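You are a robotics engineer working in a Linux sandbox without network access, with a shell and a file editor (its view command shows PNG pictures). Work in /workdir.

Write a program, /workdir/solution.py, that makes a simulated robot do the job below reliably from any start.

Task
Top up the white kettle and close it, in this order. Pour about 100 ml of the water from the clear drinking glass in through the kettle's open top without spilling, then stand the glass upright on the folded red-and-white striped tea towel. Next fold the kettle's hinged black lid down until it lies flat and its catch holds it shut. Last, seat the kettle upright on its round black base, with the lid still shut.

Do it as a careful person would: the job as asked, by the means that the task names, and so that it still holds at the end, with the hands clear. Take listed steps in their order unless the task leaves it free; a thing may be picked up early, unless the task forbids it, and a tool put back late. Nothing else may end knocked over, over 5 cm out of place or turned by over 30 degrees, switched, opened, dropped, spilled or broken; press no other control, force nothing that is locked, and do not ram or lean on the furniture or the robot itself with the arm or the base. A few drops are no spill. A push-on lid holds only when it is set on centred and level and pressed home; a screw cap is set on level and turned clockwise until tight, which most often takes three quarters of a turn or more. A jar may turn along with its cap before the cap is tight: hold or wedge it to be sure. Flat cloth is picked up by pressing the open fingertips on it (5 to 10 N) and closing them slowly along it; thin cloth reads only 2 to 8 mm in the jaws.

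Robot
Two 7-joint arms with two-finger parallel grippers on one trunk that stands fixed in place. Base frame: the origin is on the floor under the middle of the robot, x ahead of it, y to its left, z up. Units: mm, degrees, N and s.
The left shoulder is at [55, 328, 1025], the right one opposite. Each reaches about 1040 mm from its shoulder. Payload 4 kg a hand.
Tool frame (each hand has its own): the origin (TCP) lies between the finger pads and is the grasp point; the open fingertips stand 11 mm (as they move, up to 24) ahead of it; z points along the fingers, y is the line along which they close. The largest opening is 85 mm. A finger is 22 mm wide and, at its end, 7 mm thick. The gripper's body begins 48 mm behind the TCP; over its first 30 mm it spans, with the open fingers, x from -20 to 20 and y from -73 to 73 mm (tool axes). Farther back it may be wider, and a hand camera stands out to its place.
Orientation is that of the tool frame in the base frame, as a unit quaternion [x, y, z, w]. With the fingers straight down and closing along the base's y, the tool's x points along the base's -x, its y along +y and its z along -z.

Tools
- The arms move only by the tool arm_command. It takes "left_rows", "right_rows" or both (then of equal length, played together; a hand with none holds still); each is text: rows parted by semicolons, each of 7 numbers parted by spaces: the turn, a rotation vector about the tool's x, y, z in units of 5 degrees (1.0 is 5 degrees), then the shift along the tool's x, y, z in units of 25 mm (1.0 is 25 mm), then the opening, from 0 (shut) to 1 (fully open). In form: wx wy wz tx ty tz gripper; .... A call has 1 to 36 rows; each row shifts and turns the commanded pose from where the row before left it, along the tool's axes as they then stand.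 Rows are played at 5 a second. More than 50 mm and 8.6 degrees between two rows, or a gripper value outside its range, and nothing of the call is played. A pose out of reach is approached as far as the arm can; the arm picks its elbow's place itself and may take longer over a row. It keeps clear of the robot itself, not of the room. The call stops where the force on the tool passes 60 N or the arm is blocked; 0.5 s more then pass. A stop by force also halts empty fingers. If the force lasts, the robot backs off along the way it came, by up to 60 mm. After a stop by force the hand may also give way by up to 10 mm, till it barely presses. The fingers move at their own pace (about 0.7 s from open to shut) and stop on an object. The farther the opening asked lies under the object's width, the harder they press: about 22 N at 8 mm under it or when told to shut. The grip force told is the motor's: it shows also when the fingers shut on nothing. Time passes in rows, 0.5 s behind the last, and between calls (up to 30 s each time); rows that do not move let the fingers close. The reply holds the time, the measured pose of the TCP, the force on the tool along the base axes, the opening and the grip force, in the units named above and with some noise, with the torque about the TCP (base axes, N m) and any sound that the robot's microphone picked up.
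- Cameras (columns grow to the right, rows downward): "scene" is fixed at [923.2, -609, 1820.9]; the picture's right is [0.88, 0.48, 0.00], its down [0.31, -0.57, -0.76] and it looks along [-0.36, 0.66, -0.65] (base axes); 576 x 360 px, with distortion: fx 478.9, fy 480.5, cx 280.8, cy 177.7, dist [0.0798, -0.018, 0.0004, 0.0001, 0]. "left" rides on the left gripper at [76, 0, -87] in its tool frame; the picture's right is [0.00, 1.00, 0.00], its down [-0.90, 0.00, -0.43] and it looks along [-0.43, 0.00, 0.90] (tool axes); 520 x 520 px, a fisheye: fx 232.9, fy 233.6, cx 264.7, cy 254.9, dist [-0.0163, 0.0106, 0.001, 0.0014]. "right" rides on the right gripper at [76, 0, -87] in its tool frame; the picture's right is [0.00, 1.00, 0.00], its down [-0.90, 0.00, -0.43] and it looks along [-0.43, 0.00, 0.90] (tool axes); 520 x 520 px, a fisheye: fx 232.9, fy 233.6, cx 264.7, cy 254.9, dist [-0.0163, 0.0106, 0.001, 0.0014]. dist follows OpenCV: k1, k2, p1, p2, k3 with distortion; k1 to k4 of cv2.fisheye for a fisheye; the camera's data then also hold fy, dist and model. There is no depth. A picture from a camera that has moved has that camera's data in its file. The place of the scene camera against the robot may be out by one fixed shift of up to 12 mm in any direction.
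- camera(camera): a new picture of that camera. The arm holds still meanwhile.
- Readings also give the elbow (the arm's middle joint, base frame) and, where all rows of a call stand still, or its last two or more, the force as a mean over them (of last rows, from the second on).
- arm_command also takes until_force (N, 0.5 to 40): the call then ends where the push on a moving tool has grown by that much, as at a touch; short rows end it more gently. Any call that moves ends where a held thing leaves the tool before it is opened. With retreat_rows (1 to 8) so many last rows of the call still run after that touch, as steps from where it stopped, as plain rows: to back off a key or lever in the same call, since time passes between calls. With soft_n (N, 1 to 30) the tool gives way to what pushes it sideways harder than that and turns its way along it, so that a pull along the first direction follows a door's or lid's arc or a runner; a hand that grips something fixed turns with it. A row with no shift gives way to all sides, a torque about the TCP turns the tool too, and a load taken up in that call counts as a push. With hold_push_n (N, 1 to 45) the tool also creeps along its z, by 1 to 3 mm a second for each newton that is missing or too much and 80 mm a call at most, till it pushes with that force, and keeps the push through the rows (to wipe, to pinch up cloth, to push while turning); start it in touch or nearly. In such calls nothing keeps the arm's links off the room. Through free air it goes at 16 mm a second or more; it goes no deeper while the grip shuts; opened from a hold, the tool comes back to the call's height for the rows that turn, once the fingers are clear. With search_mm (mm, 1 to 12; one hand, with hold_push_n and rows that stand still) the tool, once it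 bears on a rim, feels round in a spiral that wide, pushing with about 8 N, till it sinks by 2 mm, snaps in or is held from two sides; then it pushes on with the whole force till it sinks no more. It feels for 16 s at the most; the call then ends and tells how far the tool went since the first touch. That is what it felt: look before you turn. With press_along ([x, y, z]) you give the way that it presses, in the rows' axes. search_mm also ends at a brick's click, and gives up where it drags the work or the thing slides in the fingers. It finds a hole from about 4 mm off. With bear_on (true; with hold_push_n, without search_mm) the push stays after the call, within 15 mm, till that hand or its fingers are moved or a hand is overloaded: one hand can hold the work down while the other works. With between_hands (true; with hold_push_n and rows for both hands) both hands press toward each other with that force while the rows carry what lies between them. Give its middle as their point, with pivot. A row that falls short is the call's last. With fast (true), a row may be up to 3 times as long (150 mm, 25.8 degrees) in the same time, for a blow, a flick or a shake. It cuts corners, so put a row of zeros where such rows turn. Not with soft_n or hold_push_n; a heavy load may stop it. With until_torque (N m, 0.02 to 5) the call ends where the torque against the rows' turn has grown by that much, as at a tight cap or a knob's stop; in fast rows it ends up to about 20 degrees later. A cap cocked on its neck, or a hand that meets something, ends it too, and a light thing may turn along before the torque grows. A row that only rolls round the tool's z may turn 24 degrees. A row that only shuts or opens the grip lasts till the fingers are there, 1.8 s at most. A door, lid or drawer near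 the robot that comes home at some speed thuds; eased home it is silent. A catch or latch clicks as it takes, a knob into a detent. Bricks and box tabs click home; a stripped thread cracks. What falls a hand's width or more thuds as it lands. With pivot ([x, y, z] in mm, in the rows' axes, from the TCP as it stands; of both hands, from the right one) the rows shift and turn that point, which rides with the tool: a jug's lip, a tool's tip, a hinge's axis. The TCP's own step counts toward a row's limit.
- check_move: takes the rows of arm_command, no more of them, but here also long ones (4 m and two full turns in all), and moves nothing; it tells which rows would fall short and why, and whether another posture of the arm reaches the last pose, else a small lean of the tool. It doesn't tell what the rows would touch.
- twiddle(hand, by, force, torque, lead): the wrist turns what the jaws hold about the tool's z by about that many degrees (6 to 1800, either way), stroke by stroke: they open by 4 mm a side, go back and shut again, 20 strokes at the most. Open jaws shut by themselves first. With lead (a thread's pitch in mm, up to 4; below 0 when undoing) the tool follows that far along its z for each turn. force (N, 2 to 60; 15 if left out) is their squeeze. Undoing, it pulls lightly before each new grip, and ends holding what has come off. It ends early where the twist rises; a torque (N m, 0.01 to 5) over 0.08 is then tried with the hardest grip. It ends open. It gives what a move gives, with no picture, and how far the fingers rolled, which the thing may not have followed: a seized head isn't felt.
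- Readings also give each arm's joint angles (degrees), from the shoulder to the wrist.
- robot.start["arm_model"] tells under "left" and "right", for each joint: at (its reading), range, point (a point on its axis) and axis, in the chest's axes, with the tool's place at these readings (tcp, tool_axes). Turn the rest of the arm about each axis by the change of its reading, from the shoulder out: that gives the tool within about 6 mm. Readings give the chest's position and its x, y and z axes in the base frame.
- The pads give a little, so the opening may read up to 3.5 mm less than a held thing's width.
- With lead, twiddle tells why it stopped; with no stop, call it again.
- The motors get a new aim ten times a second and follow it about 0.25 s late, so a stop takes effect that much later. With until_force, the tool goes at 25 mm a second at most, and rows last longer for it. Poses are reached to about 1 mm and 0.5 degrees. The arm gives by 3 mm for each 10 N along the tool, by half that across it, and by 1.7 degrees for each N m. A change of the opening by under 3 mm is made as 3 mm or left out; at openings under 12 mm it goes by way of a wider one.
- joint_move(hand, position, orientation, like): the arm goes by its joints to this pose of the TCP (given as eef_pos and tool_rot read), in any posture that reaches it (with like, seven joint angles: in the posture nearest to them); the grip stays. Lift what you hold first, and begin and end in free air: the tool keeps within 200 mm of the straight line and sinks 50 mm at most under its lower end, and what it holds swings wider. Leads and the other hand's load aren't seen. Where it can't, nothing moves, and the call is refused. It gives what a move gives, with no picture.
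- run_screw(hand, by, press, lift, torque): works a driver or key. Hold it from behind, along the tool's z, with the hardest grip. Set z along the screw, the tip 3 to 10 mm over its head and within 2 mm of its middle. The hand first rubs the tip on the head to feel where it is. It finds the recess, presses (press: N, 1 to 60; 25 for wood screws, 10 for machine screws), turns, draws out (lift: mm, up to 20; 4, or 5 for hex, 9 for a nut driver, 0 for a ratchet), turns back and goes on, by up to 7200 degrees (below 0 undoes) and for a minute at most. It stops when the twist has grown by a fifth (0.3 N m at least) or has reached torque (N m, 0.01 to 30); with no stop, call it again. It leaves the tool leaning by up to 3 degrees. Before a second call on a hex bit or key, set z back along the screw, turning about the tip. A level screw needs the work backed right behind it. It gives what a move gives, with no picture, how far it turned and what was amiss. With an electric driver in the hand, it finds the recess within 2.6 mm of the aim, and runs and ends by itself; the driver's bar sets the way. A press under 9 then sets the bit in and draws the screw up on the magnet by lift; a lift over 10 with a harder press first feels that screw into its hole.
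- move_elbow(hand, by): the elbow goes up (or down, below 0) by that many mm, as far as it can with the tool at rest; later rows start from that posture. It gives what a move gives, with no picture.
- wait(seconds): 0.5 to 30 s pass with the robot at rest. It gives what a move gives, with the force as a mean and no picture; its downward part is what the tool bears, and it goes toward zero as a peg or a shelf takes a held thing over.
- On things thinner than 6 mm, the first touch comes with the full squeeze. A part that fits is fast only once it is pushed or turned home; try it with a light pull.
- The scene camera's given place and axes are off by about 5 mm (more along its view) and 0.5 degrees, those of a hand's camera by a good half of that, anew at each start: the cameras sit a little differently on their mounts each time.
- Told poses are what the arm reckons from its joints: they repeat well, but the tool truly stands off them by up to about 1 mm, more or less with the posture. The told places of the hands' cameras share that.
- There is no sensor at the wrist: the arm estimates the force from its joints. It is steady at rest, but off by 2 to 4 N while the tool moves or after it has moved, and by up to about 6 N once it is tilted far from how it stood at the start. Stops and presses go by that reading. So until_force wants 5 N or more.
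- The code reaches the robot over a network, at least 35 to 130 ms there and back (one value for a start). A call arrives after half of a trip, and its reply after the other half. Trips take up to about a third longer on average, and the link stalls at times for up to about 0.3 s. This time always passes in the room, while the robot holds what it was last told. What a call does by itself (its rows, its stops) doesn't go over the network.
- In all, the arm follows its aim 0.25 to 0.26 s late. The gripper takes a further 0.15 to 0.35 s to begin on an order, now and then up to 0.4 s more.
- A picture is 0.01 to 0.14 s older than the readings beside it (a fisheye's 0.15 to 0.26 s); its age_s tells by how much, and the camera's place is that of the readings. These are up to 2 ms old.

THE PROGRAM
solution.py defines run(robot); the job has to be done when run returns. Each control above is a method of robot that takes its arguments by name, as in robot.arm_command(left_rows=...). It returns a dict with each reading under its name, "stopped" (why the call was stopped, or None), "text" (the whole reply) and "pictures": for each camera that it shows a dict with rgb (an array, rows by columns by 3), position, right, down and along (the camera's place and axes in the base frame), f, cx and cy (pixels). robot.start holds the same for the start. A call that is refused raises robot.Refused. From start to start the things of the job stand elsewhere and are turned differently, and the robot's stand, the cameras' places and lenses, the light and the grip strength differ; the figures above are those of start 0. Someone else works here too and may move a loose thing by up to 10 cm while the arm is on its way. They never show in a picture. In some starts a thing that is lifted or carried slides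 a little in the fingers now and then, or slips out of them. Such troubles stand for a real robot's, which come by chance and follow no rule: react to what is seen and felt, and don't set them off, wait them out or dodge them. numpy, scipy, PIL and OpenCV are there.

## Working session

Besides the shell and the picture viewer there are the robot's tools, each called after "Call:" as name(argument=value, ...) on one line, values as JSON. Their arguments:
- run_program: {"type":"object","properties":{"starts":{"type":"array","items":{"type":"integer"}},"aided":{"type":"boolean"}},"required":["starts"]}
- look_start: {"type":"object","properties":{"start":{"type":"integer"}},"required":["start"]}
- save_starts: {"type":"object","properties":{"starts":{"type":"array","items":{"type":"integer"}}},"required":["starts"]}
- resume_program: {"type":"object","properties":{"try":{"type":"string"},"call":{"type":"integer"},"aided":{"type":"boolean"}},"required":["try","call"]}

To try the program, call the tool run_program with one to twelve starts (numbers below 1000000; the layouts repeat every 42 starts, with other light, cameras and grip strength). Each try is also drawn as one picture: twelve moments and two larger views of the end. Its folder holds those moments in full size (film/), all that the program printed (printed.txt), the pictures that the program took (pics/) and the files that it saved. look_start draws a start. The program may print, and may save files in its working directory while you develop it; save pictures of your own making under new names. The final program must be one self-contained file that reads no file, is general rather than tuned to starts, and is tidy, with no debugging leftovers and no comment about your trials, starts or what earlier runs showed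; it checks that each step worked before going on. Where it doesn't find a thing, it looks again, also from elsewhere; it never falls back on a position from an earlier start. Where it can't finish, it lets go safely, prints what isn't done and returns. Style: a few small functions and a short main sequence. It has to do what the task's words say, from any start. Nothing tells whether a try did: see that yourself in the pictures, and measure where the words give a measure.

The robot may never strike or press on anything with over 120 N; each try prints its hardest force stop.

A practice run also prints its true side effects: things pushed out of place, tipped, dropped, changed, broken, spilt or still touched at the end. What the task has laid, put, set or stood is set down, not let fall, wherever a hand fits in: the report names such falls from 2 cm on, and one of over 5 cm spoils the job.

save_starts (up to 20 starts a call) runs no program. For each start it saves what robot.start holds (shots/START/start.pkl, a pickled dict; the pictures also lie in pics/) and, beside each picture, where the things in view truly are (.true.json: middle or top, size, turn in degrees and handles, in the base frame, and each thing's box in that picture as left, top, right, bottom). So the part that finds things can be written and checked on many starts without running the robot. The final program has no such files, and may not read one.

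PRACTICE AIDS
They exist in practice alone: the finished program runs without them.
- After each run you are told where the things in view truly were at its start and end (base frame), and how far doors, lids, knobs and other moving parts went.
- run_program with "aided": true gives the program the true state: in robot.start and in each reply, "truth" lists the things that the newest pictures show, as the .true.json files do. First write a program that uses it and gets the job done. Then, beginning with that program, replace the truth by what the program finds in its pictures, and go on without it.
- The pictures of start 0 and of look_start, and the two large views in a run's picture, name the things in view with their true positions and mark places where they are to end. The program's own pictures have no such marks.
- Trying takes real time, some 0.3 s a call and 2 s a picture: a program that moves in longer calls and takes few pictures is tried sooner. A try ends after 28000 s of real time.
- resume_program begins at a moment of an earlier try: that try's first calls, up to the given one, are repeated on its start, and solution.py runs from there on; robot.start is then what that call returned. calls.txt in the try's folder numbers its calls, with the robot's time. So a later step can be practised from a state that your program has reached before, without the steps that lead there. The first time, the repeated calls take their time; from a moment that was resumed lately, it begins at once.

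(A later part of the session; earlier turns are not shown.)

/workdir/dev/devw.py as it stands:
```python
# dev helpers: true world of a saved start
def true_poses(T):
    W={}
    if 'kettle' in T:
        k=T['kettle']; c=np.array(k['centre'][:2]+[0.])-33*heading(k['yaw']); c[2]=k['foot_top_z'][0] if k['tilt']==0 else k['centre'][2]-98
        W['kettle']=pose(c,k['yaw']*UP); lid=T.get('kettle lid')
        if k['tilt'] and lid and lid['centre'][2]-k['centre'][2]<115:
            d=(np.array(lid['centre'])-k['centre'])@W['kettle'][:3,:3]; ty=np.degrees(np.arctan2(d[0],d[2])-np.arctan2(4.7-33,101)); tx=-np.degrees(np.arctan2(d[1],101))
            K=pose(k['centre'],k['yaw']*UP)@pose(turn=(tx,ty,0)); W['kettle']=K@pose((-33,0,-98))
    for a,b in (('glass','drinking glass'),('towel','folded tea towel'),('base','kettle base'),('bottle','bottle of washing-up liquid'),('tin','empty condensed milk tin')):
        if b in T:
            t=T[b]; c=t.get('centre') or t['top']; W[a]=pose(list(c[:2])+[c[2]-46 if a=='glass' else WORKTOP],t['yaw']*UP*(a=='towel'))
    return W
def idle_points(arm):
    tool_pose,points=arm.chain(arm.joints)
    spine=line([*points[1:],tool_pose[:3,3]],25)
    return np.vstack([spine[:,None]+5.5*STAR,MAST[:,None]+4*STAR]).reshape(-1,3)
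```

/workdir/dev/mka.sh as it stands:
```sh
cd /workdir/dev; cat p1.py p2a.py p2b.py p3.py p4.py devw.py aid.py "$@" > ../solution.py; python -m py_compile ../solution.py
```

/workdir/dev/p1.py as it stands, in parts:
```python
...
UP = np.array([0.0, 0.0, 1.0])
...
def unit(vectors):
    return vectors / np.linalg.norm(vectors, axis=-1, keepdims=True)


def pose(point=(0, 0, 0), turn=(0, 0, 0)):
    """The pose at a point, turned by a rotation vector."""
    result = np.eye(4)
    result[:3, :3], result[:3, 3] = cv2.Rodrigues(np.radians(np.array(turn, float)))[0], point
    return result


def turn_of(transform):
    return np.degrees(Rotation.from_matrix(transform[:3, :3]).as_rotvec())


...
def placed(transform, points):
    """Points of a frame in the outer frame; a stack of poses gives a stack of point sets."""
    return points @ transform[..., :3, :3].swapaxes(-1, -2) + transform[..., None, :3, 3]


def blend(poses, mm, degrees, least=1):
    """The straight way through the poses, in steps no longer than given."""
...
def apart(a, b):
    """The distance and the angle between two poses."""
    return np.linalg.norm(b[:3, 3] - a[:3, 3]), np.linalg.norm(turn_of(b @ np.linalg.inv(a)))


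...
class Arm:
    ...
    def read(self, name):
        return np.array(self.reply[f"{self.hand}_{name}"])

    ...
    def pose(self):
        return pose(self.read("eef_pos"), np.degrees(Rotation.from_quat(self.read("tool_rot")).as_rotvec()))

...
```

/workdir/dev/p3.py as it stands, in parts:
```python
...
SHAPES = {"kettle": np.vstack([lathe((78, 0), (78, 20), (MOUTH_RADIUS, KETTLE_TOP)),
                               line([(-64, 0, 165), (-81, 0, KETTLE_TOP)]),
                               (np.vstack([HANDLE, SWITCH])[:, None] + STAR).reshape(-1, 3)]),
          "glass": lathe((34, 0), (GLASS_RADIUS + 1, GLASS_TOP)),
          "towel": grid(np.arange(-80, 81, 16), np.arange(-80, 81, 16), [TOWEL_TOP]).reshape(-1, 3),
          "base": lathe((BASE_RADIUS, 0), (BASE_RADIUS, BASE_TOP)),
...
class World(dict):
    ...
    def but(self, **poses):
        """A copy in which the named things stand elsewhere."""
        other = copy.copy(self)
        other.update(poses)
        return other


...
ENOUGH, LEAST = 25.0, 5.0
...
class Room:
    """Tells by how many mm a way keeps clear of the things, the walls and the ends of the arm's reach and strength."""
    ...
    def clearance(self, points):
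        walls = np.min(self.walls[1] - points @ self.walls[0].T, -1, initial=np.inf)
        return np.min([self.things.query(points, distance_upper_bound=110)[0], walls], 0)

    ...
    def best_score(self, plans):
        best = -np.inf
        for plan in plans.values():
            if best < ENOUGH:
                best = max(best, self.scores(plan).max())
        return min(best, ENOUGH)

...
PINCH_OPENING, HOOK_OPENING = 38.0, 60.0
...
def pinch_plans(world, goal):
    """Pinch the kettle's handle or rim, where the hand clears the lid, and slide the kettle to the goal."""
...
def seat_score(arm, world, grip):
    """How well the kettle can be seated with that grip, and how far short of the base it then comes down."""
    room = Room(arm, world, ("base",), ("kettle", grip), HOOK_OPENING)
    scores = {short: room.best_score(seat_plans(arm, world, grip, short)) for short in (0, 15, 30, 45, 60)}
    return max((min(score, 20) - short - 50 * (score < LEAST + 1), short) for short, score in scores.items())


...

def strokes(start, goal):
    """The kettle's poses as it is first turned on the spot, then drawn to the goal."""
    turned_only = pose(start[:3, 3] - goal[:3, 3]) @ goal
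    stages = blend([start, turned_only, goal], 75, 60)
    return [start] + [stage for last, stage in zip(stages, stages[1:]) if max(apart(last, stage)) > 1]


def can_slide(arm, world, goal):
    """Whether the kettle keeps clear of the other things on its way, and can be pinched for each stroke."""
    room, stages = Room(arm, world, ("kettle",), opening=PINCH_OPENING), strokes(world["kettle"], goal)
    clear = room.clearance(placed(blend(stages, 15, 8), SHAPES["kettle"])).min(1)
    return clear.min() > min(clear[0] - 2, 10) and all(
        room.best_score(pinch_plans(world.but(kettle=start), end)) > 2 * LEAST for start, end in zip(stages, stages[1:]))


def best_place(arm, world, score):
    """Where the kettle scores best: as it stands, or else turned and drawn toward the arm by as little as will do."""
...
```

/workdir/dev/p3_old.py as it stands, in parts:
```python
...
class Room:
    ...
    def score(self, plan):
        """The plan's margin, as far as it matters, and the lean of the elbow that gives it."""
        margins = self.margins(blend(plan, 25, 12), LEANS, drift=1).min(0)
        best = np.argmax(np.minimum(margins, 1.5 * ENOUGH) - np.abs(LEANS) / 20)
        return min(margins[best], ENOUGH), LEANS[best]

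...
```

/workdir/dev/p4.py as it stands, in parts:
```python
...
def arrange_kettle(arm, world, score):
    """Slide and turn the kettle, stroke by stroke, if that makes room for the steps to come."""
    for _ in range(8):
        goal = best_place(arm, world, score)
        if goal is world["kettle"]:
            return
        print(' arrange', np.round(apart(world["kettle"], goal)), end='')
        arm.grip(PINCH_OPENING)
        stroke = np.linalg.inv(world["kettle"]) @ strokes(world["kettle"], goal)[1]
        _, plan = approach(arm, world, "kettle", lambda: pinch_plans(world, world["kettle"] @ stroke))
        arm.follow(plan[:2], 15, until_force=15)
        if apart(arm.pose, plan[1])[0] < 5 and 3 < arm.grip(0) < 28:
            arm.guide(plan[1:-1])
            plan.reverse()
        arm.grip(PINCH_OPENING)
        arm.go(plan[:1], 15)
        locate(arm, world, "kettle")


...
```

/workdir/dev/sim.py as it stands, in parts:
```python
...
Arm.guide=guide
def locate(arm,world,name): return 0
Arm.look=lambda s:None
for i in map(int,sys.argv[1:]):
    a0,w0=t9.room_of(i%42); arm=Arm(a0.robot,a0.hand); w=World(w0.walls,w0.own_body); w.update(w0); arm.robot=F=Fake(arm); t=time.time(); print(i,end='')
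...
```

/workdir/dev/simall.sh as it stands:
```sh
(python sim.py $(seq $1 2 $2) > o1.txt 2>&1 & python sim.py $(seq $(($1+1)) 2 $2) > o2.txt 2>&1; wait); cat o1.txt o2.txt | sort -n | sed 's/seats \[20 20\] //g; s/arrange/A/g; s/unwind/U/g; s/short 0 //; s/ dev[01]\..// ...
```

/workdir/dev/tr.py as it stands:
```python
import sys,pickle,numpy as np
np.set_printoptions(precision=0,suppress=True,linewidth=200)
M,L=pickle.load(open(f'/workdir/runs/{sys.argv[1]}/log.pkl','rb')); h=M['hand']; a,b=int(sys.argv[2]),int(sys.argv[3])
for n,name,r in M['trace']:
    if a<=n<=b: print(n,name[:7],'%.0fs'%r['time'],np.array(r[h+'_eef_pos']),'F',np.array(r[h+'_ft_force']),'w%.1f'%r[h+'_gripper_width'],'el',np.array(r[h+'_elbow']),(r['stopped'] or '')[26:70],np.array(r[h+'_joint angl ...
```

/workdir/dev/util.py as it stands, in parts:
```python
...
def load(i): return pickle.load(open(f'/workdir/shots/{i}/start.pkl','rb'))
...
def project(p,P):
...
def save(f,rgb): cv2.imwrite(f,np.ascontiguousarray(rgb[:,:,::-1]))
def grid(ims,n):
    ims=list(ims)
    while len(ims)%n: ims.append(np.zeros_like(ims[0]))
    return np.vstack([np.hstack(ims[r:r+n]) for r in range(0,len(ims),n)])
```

```bash
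cd /workdir/dev; python - <<'E'
s=open('p3.py').read()
s=s.replace("max((min(score, 20) - short - 50 * (score < LEAST + 1), short)","max((min(score, 20) - short / 2 - 50 * (score < 3 * LEAST), short)")
open('p3.py','w').write(s)
s=open('sim.py').read()
s=s.replace("def locate(arm,world,name): return 0","def locate(arm,world,name):\n    if arm.load: world[arm.load[0]]=arm.pose@arm.load[1]\n    return 0")
open('sim.py','w').write(s)
s=open('simall.sh').read().replace("s/short 0 //;","s/short 0 //; s/ off [^F]*F-15//g;"); open('simall.sh','w').write(s)
E
sh simall.sh 0 41 | grep -E 'FAIL|CANNOT|RANGE|short|m[5-9]\]|m1[0-2]\]'; sh mka.sh
```

```text
0 U | | | seats [-2. 12.] A [75.] U A [105.] A [90.] A [45.] [kettle 5 l0 m16] | seats [-2. 12.] U [kettle -1 l60 m12] short 15 [base 130 l80 m22] | n210 dev2.0 t17
1 U | [kettle (0, 1) l0 m12] | | seats [ 2. 12.] A [60. 30.] A [60.  0.] | U seats [ 2. 12.] short 15 cannot [base 135 l60 m25] | n143 t15
6 U | | | seats [  8. -62.] A [75.] A [30.] U | seats [  8. -62.] U short 15 [base -85 l80 m15] | n169 t6
8 U | | | seats [-61. -10.] A [60. 15.] U A [60.  0.] A [60. 30.] A [60.  0.] | seats [-61. -10.] FAILED there is no clear way to the kettle n131 t26
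13 U | | | seats [20. 20.] A [120.  60.] U [kettle 54 l80 m12] A [120.   0.] A [15.] | seats [20. 20.] U [base -110 l40 m32] | n202 t9
14 A [60. 15.] A [15.] U | | | seats [12.] | seats [12.] short 15 [base 140 l80 m25] | n149 t5
18 U | | | seats [12. 20.] | seats [12. 20.] short 15 [base -100 l80 m31] | n122 t3
21 A [75.] A [45.] | | | seats [-2. 10.] | seats [-2. 10.] short 15 [base 130 l80 m18] | n151 t6
25 U | | | seats [ 2. 12.] | seats [ 2. 12.] short 15 [base 135 l80 m28] | n107 t4
27 A [90.] A [45.] | | | seats [ 2. 12.] | seats [ 2. 12.] short 15 [base 135 l60 m25] | n146 t6
31 U | | | seats [ 12. -45.] A [150.] A [105.] A [60. 15.] A [60.  0.] | seats [ 12. -45.] U short 15 [base -95 l60 m30] | n178 t9
34 A [30.] [kettle 58 l40 m13] A [15.] U | | | seats [ 4. 12.] A [15.] | seats [ 4. 12.] [kettle -1 l60 m16] short 15 [base 135 l60 m27] | n156 dev4.3 t12
35 U | | | seats [12.] A [135.] A [90.] A [45.] | seats [12.] short 15 cannot [base 135 l60 m24] | n194 t8
38 U | | | seats [20. 20.] A [105.] U A [45.] U [kettle 53 l20 m12] | seats [20. 20.] [base -90 l0 m31] | n177 t6
41 U | | | seats [12.] A [105.] [kettle 55 l60 m19] A [60.] A [30.] | seats [12.] short 15 cannot [base 135 l60 m24] | n198 t6
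```

```bash
cd /workdir/dev; python - <<'E'
s=open('p3.py').read()
a=s.index("def strokes(")
s=s[:a]+'''def can_slide(arm, world, stages):
    """Whether the kettle keeps clear of the other things on its way, and can be pinched for each stroke."""
    room = Room(arm, world, ("kettle",), opening=PINCH_OPENING)
    clear = room.clearance(placed(blend(stages, 15, 8), SHAPES["kettle"])).min(1)
    return clear.min() > min(clear[0] - 2, 10) and all(
        room.best_score(pinch_plans(world.but(kettle=start), end)) > 2 * LEAST for start, end in zip(stages, stages[1:]))


def next_stroke(arm, world, score):
    """The first stroke toward the place where the kettle scores best, for the least turning and drawing nearer."""
    kettle = world["kettle"]
    best, stroke, inward = score(world), None, (arm.shoulder - kettle[:3, 3]) * [1, 1, 0]
    pulls = [pull for pull in (0, 60, 120, 180) if not pull or np.linalg.norm(inward) - pull > 600]
    for cost, turn, pull in sorted((4 + abs(turn) / 25 + pull / 30, turn, pull)
                                   for turn in range(-165, 166, 15) for pull in pulls if turn or pull):
        drawn, spun = pose(pull * unit(inward)) @ kettle, kettle @ pose(turn=turn * UP)
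        goal = drawn @ pose(turn=turn * UP)
        if ENOUGH - cost > best and (value := score(world.but(kettle=goal)) - cost) > best:
            for way in ([kettle, drawn, goal], [kettle, spun, goal]) if turn and pull else ([kettle, goal],):
                if can_slide(arm, world, stages := blend(way, 75, 61)):
                    best, stroke = value, np.linalg.inv(kettle) @ stages[1]
                    break
    return stroke
'''
open('p3.py','w').write(s)
s=open('p4.py').read()
s=s.replace('''        goal = best_place(arm, world, score)
        if goal is world["kettle"]:
            return
        print(' arrange', np.round(apart(world["kettle"], goal)), end='')
''','''        stroke = next_stroke(arm, world, score)
        if stroke is None:
            return
        print(' arrange', np.round([apart(stroke, np.eye(4))[0], turn_of(stroke)[2]]), end='')
''').replace('''        stroke = np.linalg.inv(world["kettle"]) @ strokes(world["kettle"], goal)[1]
''','')
open('p4.py','w').write(s)
E
python --version; sh simall.sh 0 41 ; sh mka.sh
```

```text
Python 3.13.15
0 U | | | seats [-2. 12.] A [60.  0.] A [45.] U A [45.] [kettle 5 l0 m19] | seats [-2. 12.] U short 15 [base 130 l80 m22] | n180 t7
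1 U | [kettle (0, 1) l0 m12] | | seats [ 2. 12.] A [30.] A [60. -0.] | U seats [ 2. 12.] short 15 cannot [base 135 l60 m25] | n143 t17
2 A [37.] A [45.] U | | [towel 130 l0 m16] | seats [20. 20.] | seats [20. 20.] [base -20 l0 m32] | n124 t14
3 U | | | seats [20. 20.] A [-15.] | seats [20. 20.] [base -115 l60 m32] | n124 t2
4 U | | | seats [20. 20.] A [-15.] | seats [20. 20.] [kettle 1 l80 m18] [base -110 l40 m32] | n120 t5
5 U | | | seats [12. 20.] A [-45.] [kettle 53 l80 m19] A [-45.] [kettle 55 l80 m17] A [60. -0.] A [-45.] | seats [12. 20.] [base 135 l60 m28] | n209 t12
6 U | | | seats [  8. -62.] A [-38.] A [-30.] U | seats [  8. -62.] U short 15 [base -85 l80 m15] | n169 t6
7 U | | | seats [20. 20.] | seats [20. 20.] [base -100 l80 m27] | n111 t2
8 U | | | seats [-61. -10.] A [60.  0.] U A [60. -0.] A [60.] A [60.] | seats [-61. -10.] short 60 cannot [base 130 l60 m21] | n186 t16
9 A [-37.] A [-45.] | | | seats [20. 20.] | seats [20. 20.] [base 135 l40 m32] | n149 t5
10 U | | | seats [20. 20.] | seats [20. 20.] [base -145 l-40 m32] | n98 t2
11 U | | | seats [20. 20.] A [15.] | seats [20. 20.] [base 140 l20 m31] | n101 t3
12 U | | | seats [20. 20.] | seats [20. 20.] [base 130 l40 m32] | n95 t3
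13 U | | | seats [20. 20.] A [-60.] U [kettle 54 l80 m12] A [60.  0.] A [15.] | seats [20. 20.] U [base -110 l40 m32] | n202 t9
14 A [60.  0.] A [-15.] U | | | seats [12.] | seats [12.] short 15 [base 140 l80 m25] | n136 t5
15 U | | | seats [20. 20.] | seats [20. 20.] [base -45 l0 m32] | n100 t2
16 U | | | seats [20. 20.] | seats [20. 20.] [base -100 l60 m32] | n109 t2
17 U | | | seats [20. 20.] U | seats [20. 20.] [base 145 l20 m32] | n124 t4
18 U | | | seats [12. 20.] | seats [12. 20.] short 15 [base -100 l80 m31] | n122 t3
19 A [38.] U A [30.] | | | seats [20. 20.] U | seats [20. 20.] U [base -115 l-20 m32] | n171 t6
20 U | | | seats [20. 20.] | seats [20. 20.] [base -110 l40 m31] | n109 t2
21 A [-38.] A [-45.] | | | seats [-2. 10.] | seats [-2. 10.] short 15 [base 130 l80 m18] | n151 t6
22 U | | | seats [20. 20.] U | seats [20. 20.] U [base 170 l0 m32] | n118 t4
23 A [30.] U | | | seats [20. 20.] | seats [20. 20.] [base -115 l60 m32] | n134 t3
24 U | | | seats [ 5. 20.] A [-45.] A [-45.] A [-45.] | seats [ 5. 20.] U cannot [base 135 l60 m18] | n201 t7
25 U | | | seats [ 2. 12.] | seats [ 2. 12.] short 15 [base 135 l80 m28] | n107 t3
26 U | | | seats [20. 20.] | seats [20. 20.] [base -150 l-20 m32] | n100 t2
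27 A [-45.] A [-45.] | | | seats [ 2. 12.] | seats [ 2. 12.] short 15 [base 135 l60 m25] | n146 t6
28 U | | | seats [20. 20.] A [-15.] | seats [20. 20.] [base -115 l-20 m32] | n133 t2
29 U | | | seats [20. 20.] | seats [20. 20.] [base -100 l60 m26] | n112 t2
30 A [45.] U | | | seats [20. 20.] | seats [20. 20.] [base -125 l0 m32] | n132 t3
31 U | | | seats [ 12. -45.] A [50.] A [60.  0.] A [38.] A [30.] | seats [ 12. -45.] short 15 [base -95 l60 m30] | n174 t7
32 U | | | seats [20. 20.] | seats [20. 20.] [base -95 l60 m32] | n106 t2
33 U | | | seats [20. 20.] A [-45.] A [60. -0.] A [15.] | seats [20. 20.] [base -95 l80 m25] | n162 t5
34 A [-30.] [kettle 58 l40 m13] A [-15.] U | | | seats [ 4. 12.] A [15.] | seats [ 4. 12.] [kettle -1 l60 m16] short 15 [base 135 l60 m27] | n156 dev4.3 t13
35 U | | | seats [12.] A [-45.] A [-45.] A [-45.] | seats [12.] short 15 cannot [base 135 l60 m24] | n194 t7
36 U | | | seats [20. 20.] | seats [20. 20.] [base -145 l-20 m32] | n101 t2
37 A [45.] U | | | seats [20. 20.] | seats [20. 20.] [base -100 l60 m32] | n138 t3
38 U | | | seats [20. 20.] A [-53.] U A [-45.] U [kettle 53 l20 m12] | seats [20. 20.] [base -90 l0 m31] | n177 t6
39 U | | | seats [12. 20.] A [60.] | seats [12. 20.] [base 135 l60 m20] | n133 t3
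40 U | | | seats [20. 20.] A [-30.] | U seats [20. 20.] U [base -105 l0 m32] | n135 t4
41 U | | | seats [12.] A [-53.] [kettle 55 l60 m19] A [-60.] [kettle 58 l80 m13] | seats [12.] short 15 cannot [base 135 l60 m24] | n200 t6
```

Call:
run_program(starts=[84,52,119,92,76,83,51,64], aided=true)

```text
start 84: the program ran to its end; ended at 398 s after 308 calls; force stops 0; side effects: none; picture: runs/030_start84/film.png
truly, at the start (base frame, mm): drinking glass middle [615.0, -91.0, 956.0], turned 109.0 degrees; kettle middle [823.0, 133.0, 1008.0], turned -12.0 degrees; folded tea towel middle [562.0, 224.0, 918.0], turned 54.0 degrees; kettle lid middle [844.0, 129.0, 1166.0], turned to 81.8 degrees (shut 0.0, open 82.0); kettle base top [959.0, 317.0, 927.0], turned -64.0 degrees
truly, at the end (base frame, mm): drinking glass middle [562.0, 224.0, 973.0], turned 119.0 degrees; kettle middle [950.0, 318.0, 1029.0], turned 130.0 degrees; folded tea towel middle [562.0, 224.0, 918.0], turned 54.0 degrees; kettle lid middle [964.0, 296.0, 1130.0], turned to -0.0 degrees (shut 0.0, open 82.0); kettle base cord middle [1011.0, 252.0, 957.0]; kettle base middle [976.0, 292.0, 921.0], turned 23.0 degrees; kettle base plug middle [1088.0, 140.0, 1080.0], turned -90.0 degrees; empty condensed milk tin middle [1030.0, 30.0, 951.0], turned -180.0 degrees; top kitchen unit drawer middle [725.0, 199.0, 787.0], slid to 0.0 (shut 0.0, open 475.0); washing-up liquid cap middle [1008.0, -69.0, 1091.0], turned -90.0 degrees; bottle of washing-up liquid middle [1008.0, -69.0, 1002.0], turned -90.0 degrees; second kitchen unit drawer middle [725.0, 199.0, 642.0], slid to 0.0 (shut 0.0, open 475.0)
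truly, parts that move: kettle lid turns from 0 (shut) to 82 (open) degrees: 81.8 at the start, -0 to 81.9 on the way, -0 at the end; kettle switch turns from 0 (shut) to 14 (open) degrees: 0 at the start, 0 to 0 on the way, 0 at the end; top kitchen unit drawer slides from 0 (shut) to 475 (open) mm: 0 at the start, 0 to 0 on the way, 0 at the end; second kitchen unit drawer slides from 0 (shut) to 475 (open) mm: 0 at the start, 0 to 0 on the way, 0 at the end
walls 2 unwind seats [-2. 12.] arrange [60.  0.] MOVED kettle [-58.2  14.9] arrange [ 0. 45.] unwind arrange [ 0. 45.] [kettle 5 l0 m12] [174 click] seats [-2. 12.] dev12/4 short 15 [base 130 l80 m27] dev4/2 dev4/2 dev3/1 off [-7.3  2.3 22.5] base [ 13. -19.] F-9 dev3/1 dev1/1 off [ 3.8  3.6 23.9] base [ 1. -3.] F-9 dev0/0 dev1/0 off [ 5.2 -0.3 23.9] base [ 1. -1.] F-7 dev1/0 dev1/1 off [-1.8  1.7 22. ] base [ 1. -1.] F-8 END [-0.8  1.2] z 4.0 tilt 2

start 52: the program ran to its end; ended at 242 s after 175 calls; force stops 0; side effects: none; picture: runs/030_start52/film.png
truly, at the start (base frame, mm): drinking glass middle [453.0, -473.0, 956.0], turned 138.0 degrees; kettle middle [638.0, -555.0, 1008.0], turned -147.0 degrees; folded tea towel middle [593.0, -257.0, 918.0], turned 89.0 degrees; kettle lid middle [620.0, -567.0, 1166.0], turned to 81.8 degrees (shut 0.0, open 82.0); kettle base top [903.0, -444.0, 927.0], turned -46.0 degrees; kettle switch middle [566.0, -487.0, 932.0], turned to 0.0 degrees (shut 0.0, open 14.0); top kitchen unit drawer middle [653.0, -372.0, 787.0], slid to 0.0 (shut 0.0, open 475.0)
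truly, at the end (base frame, mm): drinking glass middle [593.0, -258.0, 973.0], turned 48.0 degrees; kettle middle [877.0, -472.0, 1029.0], turned -148.0 degrees; folded tea towel middle [593.0, -257.0, 918.0], turned 89.0 degrees; kettle lid middle [906.0, -458.0, 1128.0], turned to -0.0 degrees (shut 0.0, open 82.0); kettle base top [899.0, -455.0, 927.0], turned -43.0 degrees; kettle switch middle [801.0, -403.0, 956.0], turned to 0.0 degrees (shut 0.0, open 14.0); kettle base middle [899.0, -455.0, 921.0], turned 47.0 degrees; kettle base cord middle [851.0, -531.0, 959.0]; top kitchen unit drawer middle [653.0, -372.0, 787.0], slid to 0.0 (shut 0.0, open 475.0); kettle base plug middle [868.0, -670.0, 1080.0], turned -135.0 degrees; empty condensed milk tin middle [750.0, -707.0, 951.0], turned 135.0 degrees; second kitchen unit drawer middle [653.0, -372.0, 642.0], slid to 0.0 (shut 0.0, open 475.0); washing-up liquid cap middle [664.0, -762.0, 1091.0], turned -135.0 degrees; bottle of washing-up liquid middle [664.0, -762.0, 1002.0], turned -135.0 degrees
truly, parts that move: kettle lid turns from 0 (shut) to 82 (open) degrees: 81.8 at the start, -0 to 81.8 on the way, -0 at the end; kettle switch turns from 0 (shut) to 14 (open) degrees: 0 at the start, 0 to 0 on the way, 0 at the end; top kitchen unit drawer slides from 0 (shut) to 475 (open) mm: 0 at the start, 0 to 0 on the way, 0 at the end; second kitchen unit drawer slides from 0 (shut) to 475 (open) mm: 0 at the start, 0 to 0 on the way, 0 at the end; tap spout turns from 0 (shut) to 60 (open) degrees: 0 at the start, 0 to 0 on the way, 0 at the end
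walls 2 unwind seats [20. 20.] [100 click] seats [20. 20.] dev9/3 short 0 [base -145 l-40 m32] dev2/0 dev2/0 dev3/1 off [ 2.7  0.2 22.5] base [-1. -8.] F-4 END [0.9 1.3] z 4.0 tilt 3

start 119: the program ran to its end; ended at 409 s after 320 calls; force stops 0; side effects: none; picture: runs/030_start119/film.png
truly, at the start (base frame, mm): drinking glass middle [610.0, -55.0, 956.0], turned 144.0 degrees; kettle middle [861.0, 76.0, 1008.0], turned -89.0 degrees; folded tea towel middle [591.0, 442.0, 918.0], turned -112.0 degrees; kettle lid middle [862.0, 54.0, 1166.0], turned to 81.8 degrees (shut 0.0, open 82.0); kettle base top [953.0, 375.0, 927.0], turned -83.0 degrees
truly, at the end (base frame, mm): drinking glass middle [592.0, 442.0, 973.0], turned 174.0 degrees; kettle middle [944.0, 382.0, 1027.0], turned 128.0 degrees; folded tea towel middle [591.0, 442.0, 918.0], turned -112.0 degrees; kettle lid middle [955.0, 358.0, 1129.0], turned to -0.0 degrees (shut 0.0, open 82.0); kettle base middle [968.0, 356.0, 921.0], turned -3.0 degrees; kettle base cord middle [1025.0, 309.0, 957.0]; kettle base plug middle [1088.0, 190.0, 1080.0], turned -90.0 degrees; empty condensed milk tin middle [1030.0, 80.0, 951.0], turned -180.0 degrees; top kitchen unit drawer middle [725.0, 249.0, 787.0], slid to 0.0 (shut 0.0, open 475.0); washing-up liquid cap middle [1008.0, -19.0, 1091.0], turned -90.0 degrees; bottle of washing-up liquid middle [1008.0, -19.0, 1002.0], turned -90.0 degrees; second kitchen unit drawer middle [725.0, 249.0, 642.0], slid to 0.0 (shut 0.0, open 475.0)
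truly, parts that move: kettle lid turns from 0 (shut) to 82 (open) degrees: 81.8 at the start, -0 to 81.9 on the way, -0 at the end; kettle switch turns from 0 (shut) to 14 (open) degrees: 0 at the start, 0 to 0 on the way, 0 at the end; top kitchen unit drawer slides from 0 (shut) to 475 (open) mm: 0 at the start, 0 to 0 on the way, 0 at the end; second kitchen unit drawer slides from 0 (shut) to 475 (open) mm: 0 at the start, 0 to 0 on the way, 0 at the end; tap spout turns from 0 (shut) to 60 (open) degrees: 0 at the start, 0 to 0 on the way, 0 at the end
walls 2 unwind seats [ 0. 12.] arrange [  0. -45.] arrange [  0. -45.] arrange [  0. -45.] [211 click] seats [ 0. 12.] unwind dev12/4 short 15 [base 135 l60 m28] dev3/2 dev1/1 dev1/1 off [-1.5  4.2 20.7] base [ 12. -18.] F-0 dev4/4 dev3/1 off [-0.5  1.9 22.2] base [ 2. -2.] F-3 END [2.5 1.6] z 2.0 tilt 4

start 92: the program ran to its end; ended at 459 s after 362 calls; force stops 0; side effects: none; picture: runs/030_start92/film.png
truly, at the start (base frame, mm): drinking glass middle [676.0, 146.0, 956.0], turned -49.0 degrees; kettle middle [893.0, 94.0, 1008.0], turned 7.0 degrees; folded tea towel middle [625.0, 324.0, 918.0], turned 100.0 degrees; kettle lid middle [915.0, 97.0, 1166.0], turned to 81.8 degrees (shut 0.0, open 82.0)
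truly, at the end (base frame, mm): drinking glass middle [625.0, 324.0, 973.0], turned -49.0 degrees; kettle middle [995.0, 355.0, 1031.0], turned 127.0 degrees; folded tea towel middle [625.0, 324.0, 918.0], turned 100.0 degrees; kettle lid middle [1020.0, 333.0, 1130.0], turned to -0.0 degrees (shut 0.0, open 82.0); kettle base middle [1047.0, 334.0, 921.0], turned -6.0 degrees; kettle base cord middle [1099.0, 276.0, 966.0]; kettle base plug middle [1138.0, 140.0, 1080.0], turned -90.0 degrees; top kitchen unit drawer middle [775.0, 199.0, 787.0], slid to 0.0 (shut 0.0, open 475.0); empty condensed milk tin middle [1080.0, 30.0, 951.0], turned -180.0 degrees; bottle of washing-up liquid middle [1058.0, -69.0, 1002.0], turned -90.0 degrees; washing-up liquid cap middle [1058.0, -69.0, 1091.0], turned -90.0 degrees; second kitchen unit drawer middle [775.0, 199.0, 642.0], slid to 0.0 (shut 0.0, open 475.0)
truly, parts that move: kettle lid turns from 0 (shut) to 82 (open) degrees: 81.8 at the start, -0 to 81.9 on the way, -0 at the end; top kitchen unit drawer slides from 0 (shut) to 475 (open) mm: 0 at the start, 0 to 0 on the way, 0 at the end; kettle switch turns from 0 (shut) to 14 (open) degrees: 0 at the start, 0 to 0 on the way, 0 at the end; second kitchen unit drawer slides from 0 (shut) to 475 (open) mm: 0 at the start, 0 to 0 on the way, 0 at the end
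walls 2 unwind SLID -9 seats [-61. -10.] arrange [60.  0.] unwind MOVED kettle [-56.8  14.9] arrange [60.  0.] MOVED kettle [-56.9  15.4] arrange [ 0. 60.] [kettle 5 l0 m18] arrange [ 0. 60.] MOVED kettle [6.9 1. ] [201 click] seats [-61. -10.] dev9/7 short 60 cannot cannot cannot cannot [base 130 l60 m15] dev3/1 dev3/1 dev18/7 off [-22.8 -13.   22.7] base [29.  2.] F-6 dev15/5 dev16/5 off [-27.9 -12.4  20.7] base [12.  4.] F0 dev2/0 dev1/0 off [-26.9 -11.3  20.8] base [0. 0.] F-5 dev1/1 dev7/3 off [-28.8  -8.1  22.3] base [2. 1.] F5 dev2/1 dev1/1 off [-29.9  -6.6  21.8] base [1. 1.] F-3 END [-40.1  -5.8] z 6.0 tilt 4

start 76: the program ran to its end; ended at 379 s after 268 calls; force stops 0; side effects: none; picture: runs/030_start76/film.png
truly, at the start (base frame, mm): drinking glass middle [631.0, 44.0, 956.0], turned 105.0 degrees; kettle middle [832.0, -9.0, 1008.0], turned 123.0 degrees; folded tea towel middle [614.0, 380.0, 918.0], turned 158.0 degrees; kettle lid middle [819.0, 9.0, 1166.0], turned to 81.8 degrees (shut 0.0, open 82.0); kettle base top [952.0, 325.0, 927.0], turned 34.0 degrees
truly, at the end (base frame, mm): drinking glass middle [615.0, 379.0, 973.0], turned -170.0 degrees; kettle middle [933.0, 352.0, 1024.0], turned 124.0 degrees; folded tea towel middle [614.0, 380.0, 918.0], turned 158.0 degrees; kettle lid middle [949.0, 328.0, 1125.0], turned to -0.0 degrees (shut 0.0, open 82.0); kettle base cord middle [962.0, 213.0, 978.0]; kettle base middle [952.0, 325.0, 921.0], turned 124.0 degrees; top kitchen unit drawer middle [725.0, 199.0, 787.0], slid to 0.0 (shut 0.0, open 475.0); kettle base plug middle [1088.0, 140.0, 1080.0], turned -90.0 degrees; empty condensed milk tin middle [1030.0, 30.0, 951.0], turned -180.0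 degrees; washing-up liquid cap middle [1008.0, -69.0, 1091.0], turned -90.0 degrees; bottle of washing-up liquid middle [1008.0, -69.0, 1002.0], turned -90.0 degrees; second kitchen unit drawer middle [725.0, 199.0, 642.0], slid to 0.0 (shut 0.0, open 475.0)
truly, parts that move: kettle lid turns from 0 (shut) to 82 (open) degrees: 81.8 at the start, -0 to 81.9 on the way, -0 at the end; kettle switch turns from 0 (shut) to 14 (open) degrees: 0 at the start, 0 to 0 on the way, 0 at the end; top kitchen unit drawer slides from 0 (shut) to 475 (open) mm: 0 at the start, 0 to 0 on the way, 0 at the end; second kitchen unit drawer slides from 0 (shut) to 475 (open) mm: 0 at the start, 0 to 0 on the way, 0 at the end; tap spout turns from 0 (shut) to 60 (open) degrees: 0 at the start, 0 to 0 on the way, 0 at the end
walls 2 arrange [  0. -30.] [kettle 58 l40 m13] arrange [  0. -30.] unwind [kettle 60 l20 m17] seats [ 4. 12.] arrange [ 0. 45.] [179 click] seats [ 4. 12.] dev10/4 short 0 [base 125 l80 m15] dev5/2 dev1/0 dev1/0 off [-0.1 -0.  15. ] base [0. 0.] F-16 END [-0.5 -0.4] z -1.0 tilt 0

start 83: the program ran to its end; ended at 361 s after 249 calls; force stops 0; side effects: kettle is still touched; picture: runs/030_start83/film.png
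truly, at the start (base frame, mm): drinking glass middle [537.0, 2.0, 956.0], turned 83.0 degrees; kettle middle [817.0, 163.0, 1008.0], turned -99.0 degrees; folded tea towel middle [655.0, 443.0, 918.0], turned -125.0 degrees; kettle lid middle [815.0, 141.0, 1166.0], turned to 81.8 degrees (shut 0.0, open 82.0); kettle base top [953.0, 375.0, 927.0], turned -82.0 degrees; kettle switch middle [718.0, 154.0, 932.0], turned to 0.0 degrees (shut 0.0, open 14.0)
truly, at the end (base frame, mm): drinking glass middle [655.0, 443.0, 973.0], turned 82.0 degrees; kettle middle [780.0, 129.0, 1103.0], turned -99.0 degrees; folded tea towel middle [655.0, 443.0, 918.0], turned -125.0 degrees; kettle lid middle [783.0, 151.0, 1205.0], turned to -0.0 degrees (shut 0.0, open 82.0); kettle base top [953.0, 375.0, 927.0], turned -82.0 degrees; kettle switch middle [682.0, 123.0, 1025.0], turned to 0.0 degrees (shut 0.0, open 14.0); washing-up liquid cap middle [1008.0, -19.0, 1091.0], turned -90.0 degrees; bottle of washing-up liquid middle [1008.0, -19.0, 1002.0], turned -90.0 degrees; empty condensed milk tin middle [1030.0, 80.0, 951.0], turned -180.0 degrees; kettle base plug middle [1088.0, 190.0, 1080.0], turned -90.0 degrees; plug middle [1022.0, -193.0, 926.0], turned -90.0 degrees; top kitchen unit drawer middle [725.0, 249.0, 787.0], slid to 0.0 (shut 0.0, open 475.0); kettle base cord middle [1013.0, 323.0, 975.0]; kettle base middle [953.0, 375.0, 921.0], turned 8.0 degrees
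truly, parts that move: kettle lid turns from 0 (shut) to 82 (open) degrees: 81.8 at the start, -0 to 81.9 on the way, -0 at the end; kettle switch turns from 0 (shut) to 14 (open) degrees: 0 at the start, 0 to 0 on the way, 0 at the end; tap spout turns from 0 (shut) to 60 (open) degrees: 0 at the start, 0 to 0 on the way, 0 at the end; top kitchen unit drawer slides from 0 (shut) to 475 (open) mm: 0 at the start, 0 to 0 on the way, 0 at the end; second kitchen unit drawer slides from 0 (shut) to 475 (open) mm: 0 at the start, 0 to 0 on the way, 0 at the end
walls 2 arrange [ 0. 30.] seats [-144. -145.] arrange [  0. -45.] arrange [60.  0.] MOVED kettle [-47.5 -35.2] arrange [ 0. 15.] [198 click] [base (20, 30) l0 m15] seats [-144. -145.] unwind dev8/4 short 15 FAILED Unfinished('there is no clear way to the base') ['seat_kettle', 'approach'] END [-166.5 -209.7] z 78.0 tilt 3

start 51: the program ran to its end; ended at 399 s after 319 calls; force stops 0; side effects: none; picture: runs/030_start51/film.png
truly, at the start (base frame, mm): drinking glass middle [673.0, -64.0, 956.0], turned 83.0 degrees; kettle middle [679.0, 100.0, 1008.0], turned -168.0 degrees; folded tea towel middle [612.0, 430.0, 918.0], turned -6.0 degrees; kettle lid middle [658.0, 95.0, 1166.0], turned to 81.8 degrees (shut 0.0, open 82.0); kettle base top [913.0, 342.0, 927.0], turned 4.0 degrees; kettle switch middle [636.0, 189.0, 932.0], turned to 0.0 degrees (shut 0.0, open 14.0)
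truly, at the end (base frame, mm): drinking glass middle [612.0, 430.0, 973.0], turned 141.0 degrees; kettle middle [860.0, 335.0, 1031.0], turned 155.0 degrees; folded tea towel middle [612.0, 430.0, 918.0], turned -6.0 degrees; kettle lid middle [887.0, 323.0, 1131.0], turned to -0.0 degrees (shut 0.0, open 82.0); kettle base cord middle [963.0, 262.0, 960.0]; kettle base middle [920.0, 330.0, 921.0], turned 105.0 degrees; top kitchen unit drawer middle [725.0, 249.0, 787.0], slid to 0.0 (shut 0.0, open 475.0); kettle base plug middle [1088.0, 190.0, 1080.0], turned -90.0 degrees; empty condensed milk tin middle [1030.0, 80.0, 951.0], turned -180.0 degrees; washing-up liquid cap middle [1008.0, -19.0, 1091.0], turned -90.0 degrees; bottle of washing-up liquid middle [1008.0, -19.0, 1002.0], turned -90.0 degrees; second kitchen unit drawer middle [725.0, 249.0, 642.0], slid to 0.0 (shut 0.0, open 475.0)
truly, parts that move: kettle lid turns from 0 (shut) to 82 (open) degrees: 81.8 at the start, -0 to 82 on the way, -0 at the end; kettle switch turns from 0 (shut) to 14 (open) degrees: 0 at the start, 0 to 0 on the way, 0 at the end; top kitchen unit drawer slides from 0 (shut) to 475 (open) mm: 0 at the start, 0 to 0 on the way, 0 at the end; second kitchen unit drawer slides from 0 (shut) to 475 (open) mm: 0 at the start, 0 to 0 on the way, 0 at the end
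walls 2 arrange [  0. -37.] arrange [  0. -45.] unwind SLID -4 seats [20. 20.] [166 click] seats [20. 20.] dev12/3 short 0 [base 130 l40 m32] dev5/2 dev1/1 dev6/2 off [-10.5   3.1  21. ] base [10. -7.] F-13 dev8/4 dev4/1 off [-3.4 -6.  21.9] base [ 1. -1.] F-11 dev2/1 dev1/0 off [-3.5 -2.5 21.5] base [ 1. -1.] F-14 dev1/0 dev1/0 off [-2.5 -3.5 21.5] base [ 1. -1.] F-13 dev1/0 dev1/0 off [-2.2 -4.3 21.7] base [0. 0.] F-13 END [-31.6  -8.8] z 6.0 tilt 1

start 64: the program ran to its end; ended at 301 s after 255 calls; force stops 0; side effects: none; picture: runs/030_start64/film.png
truly, at the start (base frame, mm): drinking glass middle [535.0, 380.0, 956.0], turned -1.0 degrees; kettle middle [577.0, 609.0, 1008.0], turned 105.0 degrees; folded tea towel middle [339.0, 456.0, 918.0], turned 28.0 degrees; kettle lid middle [571.0, 630.0, 1166.0], turned to 81.8 degrees (shut 0.0, open 82.0); kettle base top [480.0, 868.0, 927.0], turned 34.0 degrees; top kitchen unit drawer middle [408.0, 618.0, 787.0], slid to 0.0 (shut 0.0, open 475.0)
truly, at the end (base frame, mm): drinking glass middle [338.0, 456.0, 973.0], turned 20.0 degrees; kettle middle [464.0, 870.0, 1027.0], turned 175.0 degrees; folded tea towel middle [339.0, 456.0, 918.0], turned 29.0 degrees; kettle lid middle [490.0, 872.0, 1129.0], turned to -0.0 degrees (shut 0.0, open 82.0); kettle base cord middle [567.0, 823.0, 958.0]; kettle base middle [497.0, 865.0, 921.0], turned 131.0 degrees; kettle base plug middle [705.0, 833.0, 1080.0], turned -45.0 degrees; top kitchen unit drawer middle [408.0, 618.0, 787.0], slid to 0.0 (shut 0.0, open 475.0); empty condensed milk tin middle [742.0, 714.0, 951.0], turned -135.0 degrees; washing-up liquid cap middle [797.0, 629.0, 1091.0], turned -45.0 degrees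; bottle of washing-up liquid middle [797.0, 629.0, 1002.0], turned -45.0 degrees; second kitchen unit drawer middle [408.0, 618.0, 642.0], slid to 0.0 (shut 0.0, open 475.0)
truly, parts that move: kettle lid turns from 0 (shut) to 82 (open) degrees: 81.8 at the start, -0 to 81.8 on the way, -0 at the end; top kitchen unit drawer slides from 0 (shut) to 475 (open) mm: 0 at the start, 0 to 0 on the way, 0 at the end; kettle switch turns from 0 (shut) to 14 (open) degrees: 0 at the start, 0 to 0 on the way, 0 at the end; tap spout turns from 0 (shut) to 60 (open) degrees: 0 at the start, 0 to 0 on the way, 0 at the end; second kitchen unit drawer slides from 0 (shut) to 475 (open) mm: 0 at the start, 0 to 0 on the way, 0 at the end
walls 2 unwind seats [20. 20.] unwind [102 click] seats [20. 20.] unwind dev13/4 short 0 [base 175 l0 m32] dev5/1 dev6/4 dev4/1 off [ 0.  -4.1 20.7] base [15. -2.] F-8 dev6/4 dev3/1 off [ 3.8 -4.3 23.5] base [2. 0.] F-12 dev3/1 dev3/1 off [ 1.7 -3.4 22.7] base [0. 0.] F-8 dev2/1 dev1/0 off [ 3.7 -3.4 23. ] base [0. 0.] F-9 dev1/1 dev1/0 off [ 2.1 -1.3 21.8] base [0. 0.] F-8 END [ 2.1 -2.2] z 2.0 tilt 3
```

```bash
cd /workdir/dev; cat > z5.py <<'E'
import pickle,sys
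from util import *
ims=[]
for d in ('030_start84','030_start52','030_start51','030_start64'):
    M,L=pickle.load(open(f'/workdir/runs/{d}/log.pkl','rb'))
    sel=[l for l in L if l.get('name')=='base' and l['cam']!='scene']
    for l in (sel[0],sel[1],sel[-1]):
        p=l['pic']; t=l['all']['kettle base']; c=np.array(t.get('centre') or t['top']); u,v=project(p,c); r=int(np.clip(140*p['f']/np.linalg.norm(c-p['position']),60,200))
        im=cv2.getRectSubPix(p['rgb'],(2*r,2*r),(float(u),float(v))); im=cv2.resize(im,(400,400),interpolation=cv2.INTER_CUBIC)
        ims.append((255*(im/255.)**0.55).astype(np.uint8))
save('v.png',grid(ims,3))
E
python z5.py; python tr.py 030_start51 296 312
```

```text
298 arm_com 374s [ 849.  428. 1060.] F [  1.   1. -14.] w59.2 el [ 353.  101. 1222.]  
299 wait 375s [ 849.  428. 1060.] F [  1.   1. -13.] w59.2 el [ 353.  101. 1222.]  
302 arm_com 377s [ 848.  428. 1070.] F [  2.  -2. -17.] w59.2 el [ 350.  107. 1234.]  
303 arm_com 378s [ 848.  428. 1067.] F [  1.  -2. -16.] w59.2 el [ 351.  106. 1230.]  
304 arm_com 380s [ 856.  438. 1052.] F [ 1. -1. -5.] w84.8 el [ 361.  101. 1209.]  
305 arm_com 380s [ 854.  437. 1047.] F [-0.  0. -4.] w85.2 el [ 361.  102. 1210.]  
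306 arm_com 383s [ 804.  393. 1056.] F [  4.  -2. -11.] w84.8 el [ 313.   62. 1228.]  
307 wait 385s [ 804.  393. 1056.] F [  5.  -3. -12.] w84.8 el [ 312.   62. 1229.]  
310 joint_m 387s [ 720.  322. 1061.] F [ 2. -2. -1.] w85.2 el [ 227.   20. 1256.]  
311 joint_m 389s [ 736.  307. 1054.] F [ 2. -0. -1.] w85.2 el [ 239.   62. 1295.]  
312 joint_m 391s [ 751.  289. 1051.] F [ 4. -3. -3.] w85.2 el [ 254.  102. 1321.]  
```

View /workdir/dev/v.png

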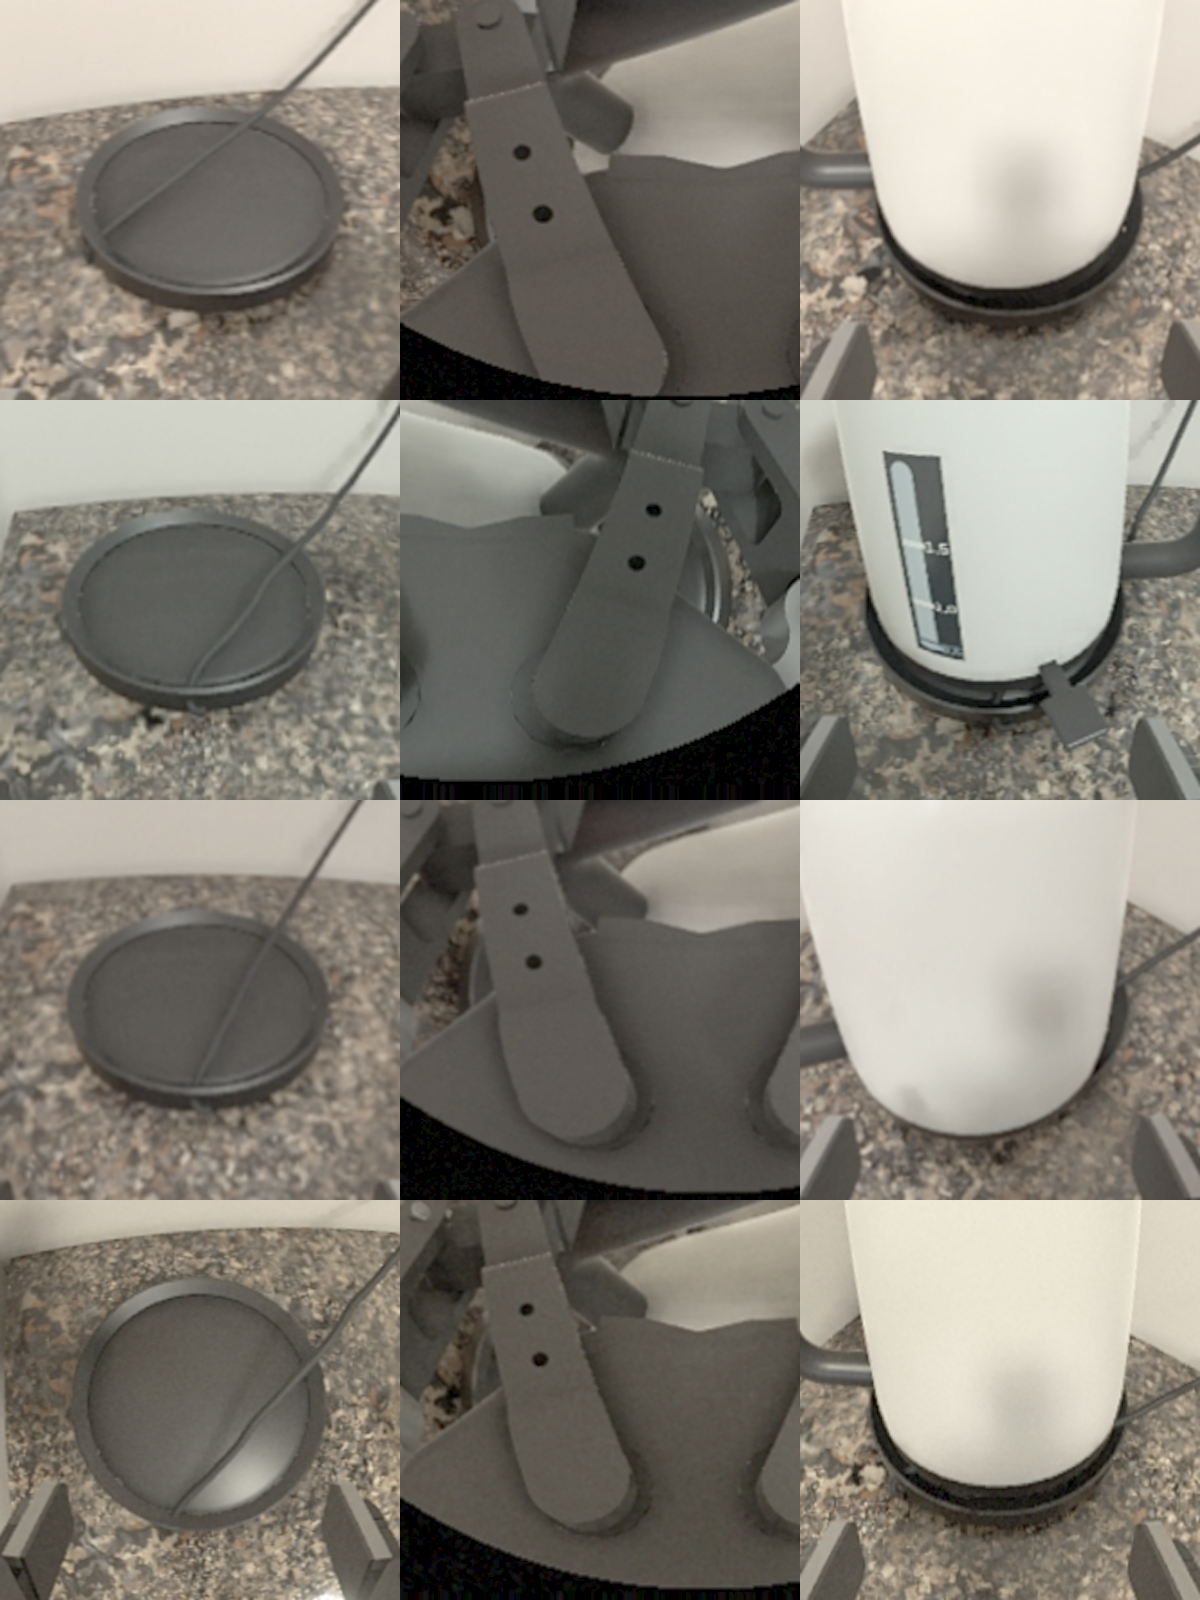

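```bash
cd /workdir/dev; cat > z6.py <<'E'
import pickle,sys,glob
from util import *
ims=[]
for d in sorted(glob.glob('/workdir/runs/030*')+glob.glob('/workdir/runs/029*'))[:16]:
    M,L=pickle.load(open(f'{d}/log.pkl','rb'))
    sel=[l for l in L if l.get('name')=='base' and l['cam']=='scene' and l.get('load')]
    if len(sel)<2: continue
    for l in (sel[0],sel[-1]):
        p=l['pic']; t=l['all']['kettle base']; c=np.array(t.get('centre') or t['top']); u,v=project(p,c+[0,0,40]); r=60
        im=cv2.getRectSubPix(p['rgb'],(2*r,2*r),(float(u),float(v))); im=cv2.resize(im,(240,240),interpolation=cv2.INTER_CUBIC)
        im=(255*(im/255.)**0.7).astype(np.uint8); cv2.putText(im,d.split('start')[1],(2,14),0,0.5,(255,255,0),1); ims.append(im)
save('v.png',grid(ims,6))
E
python z6.py
```

```text
(no output)
```

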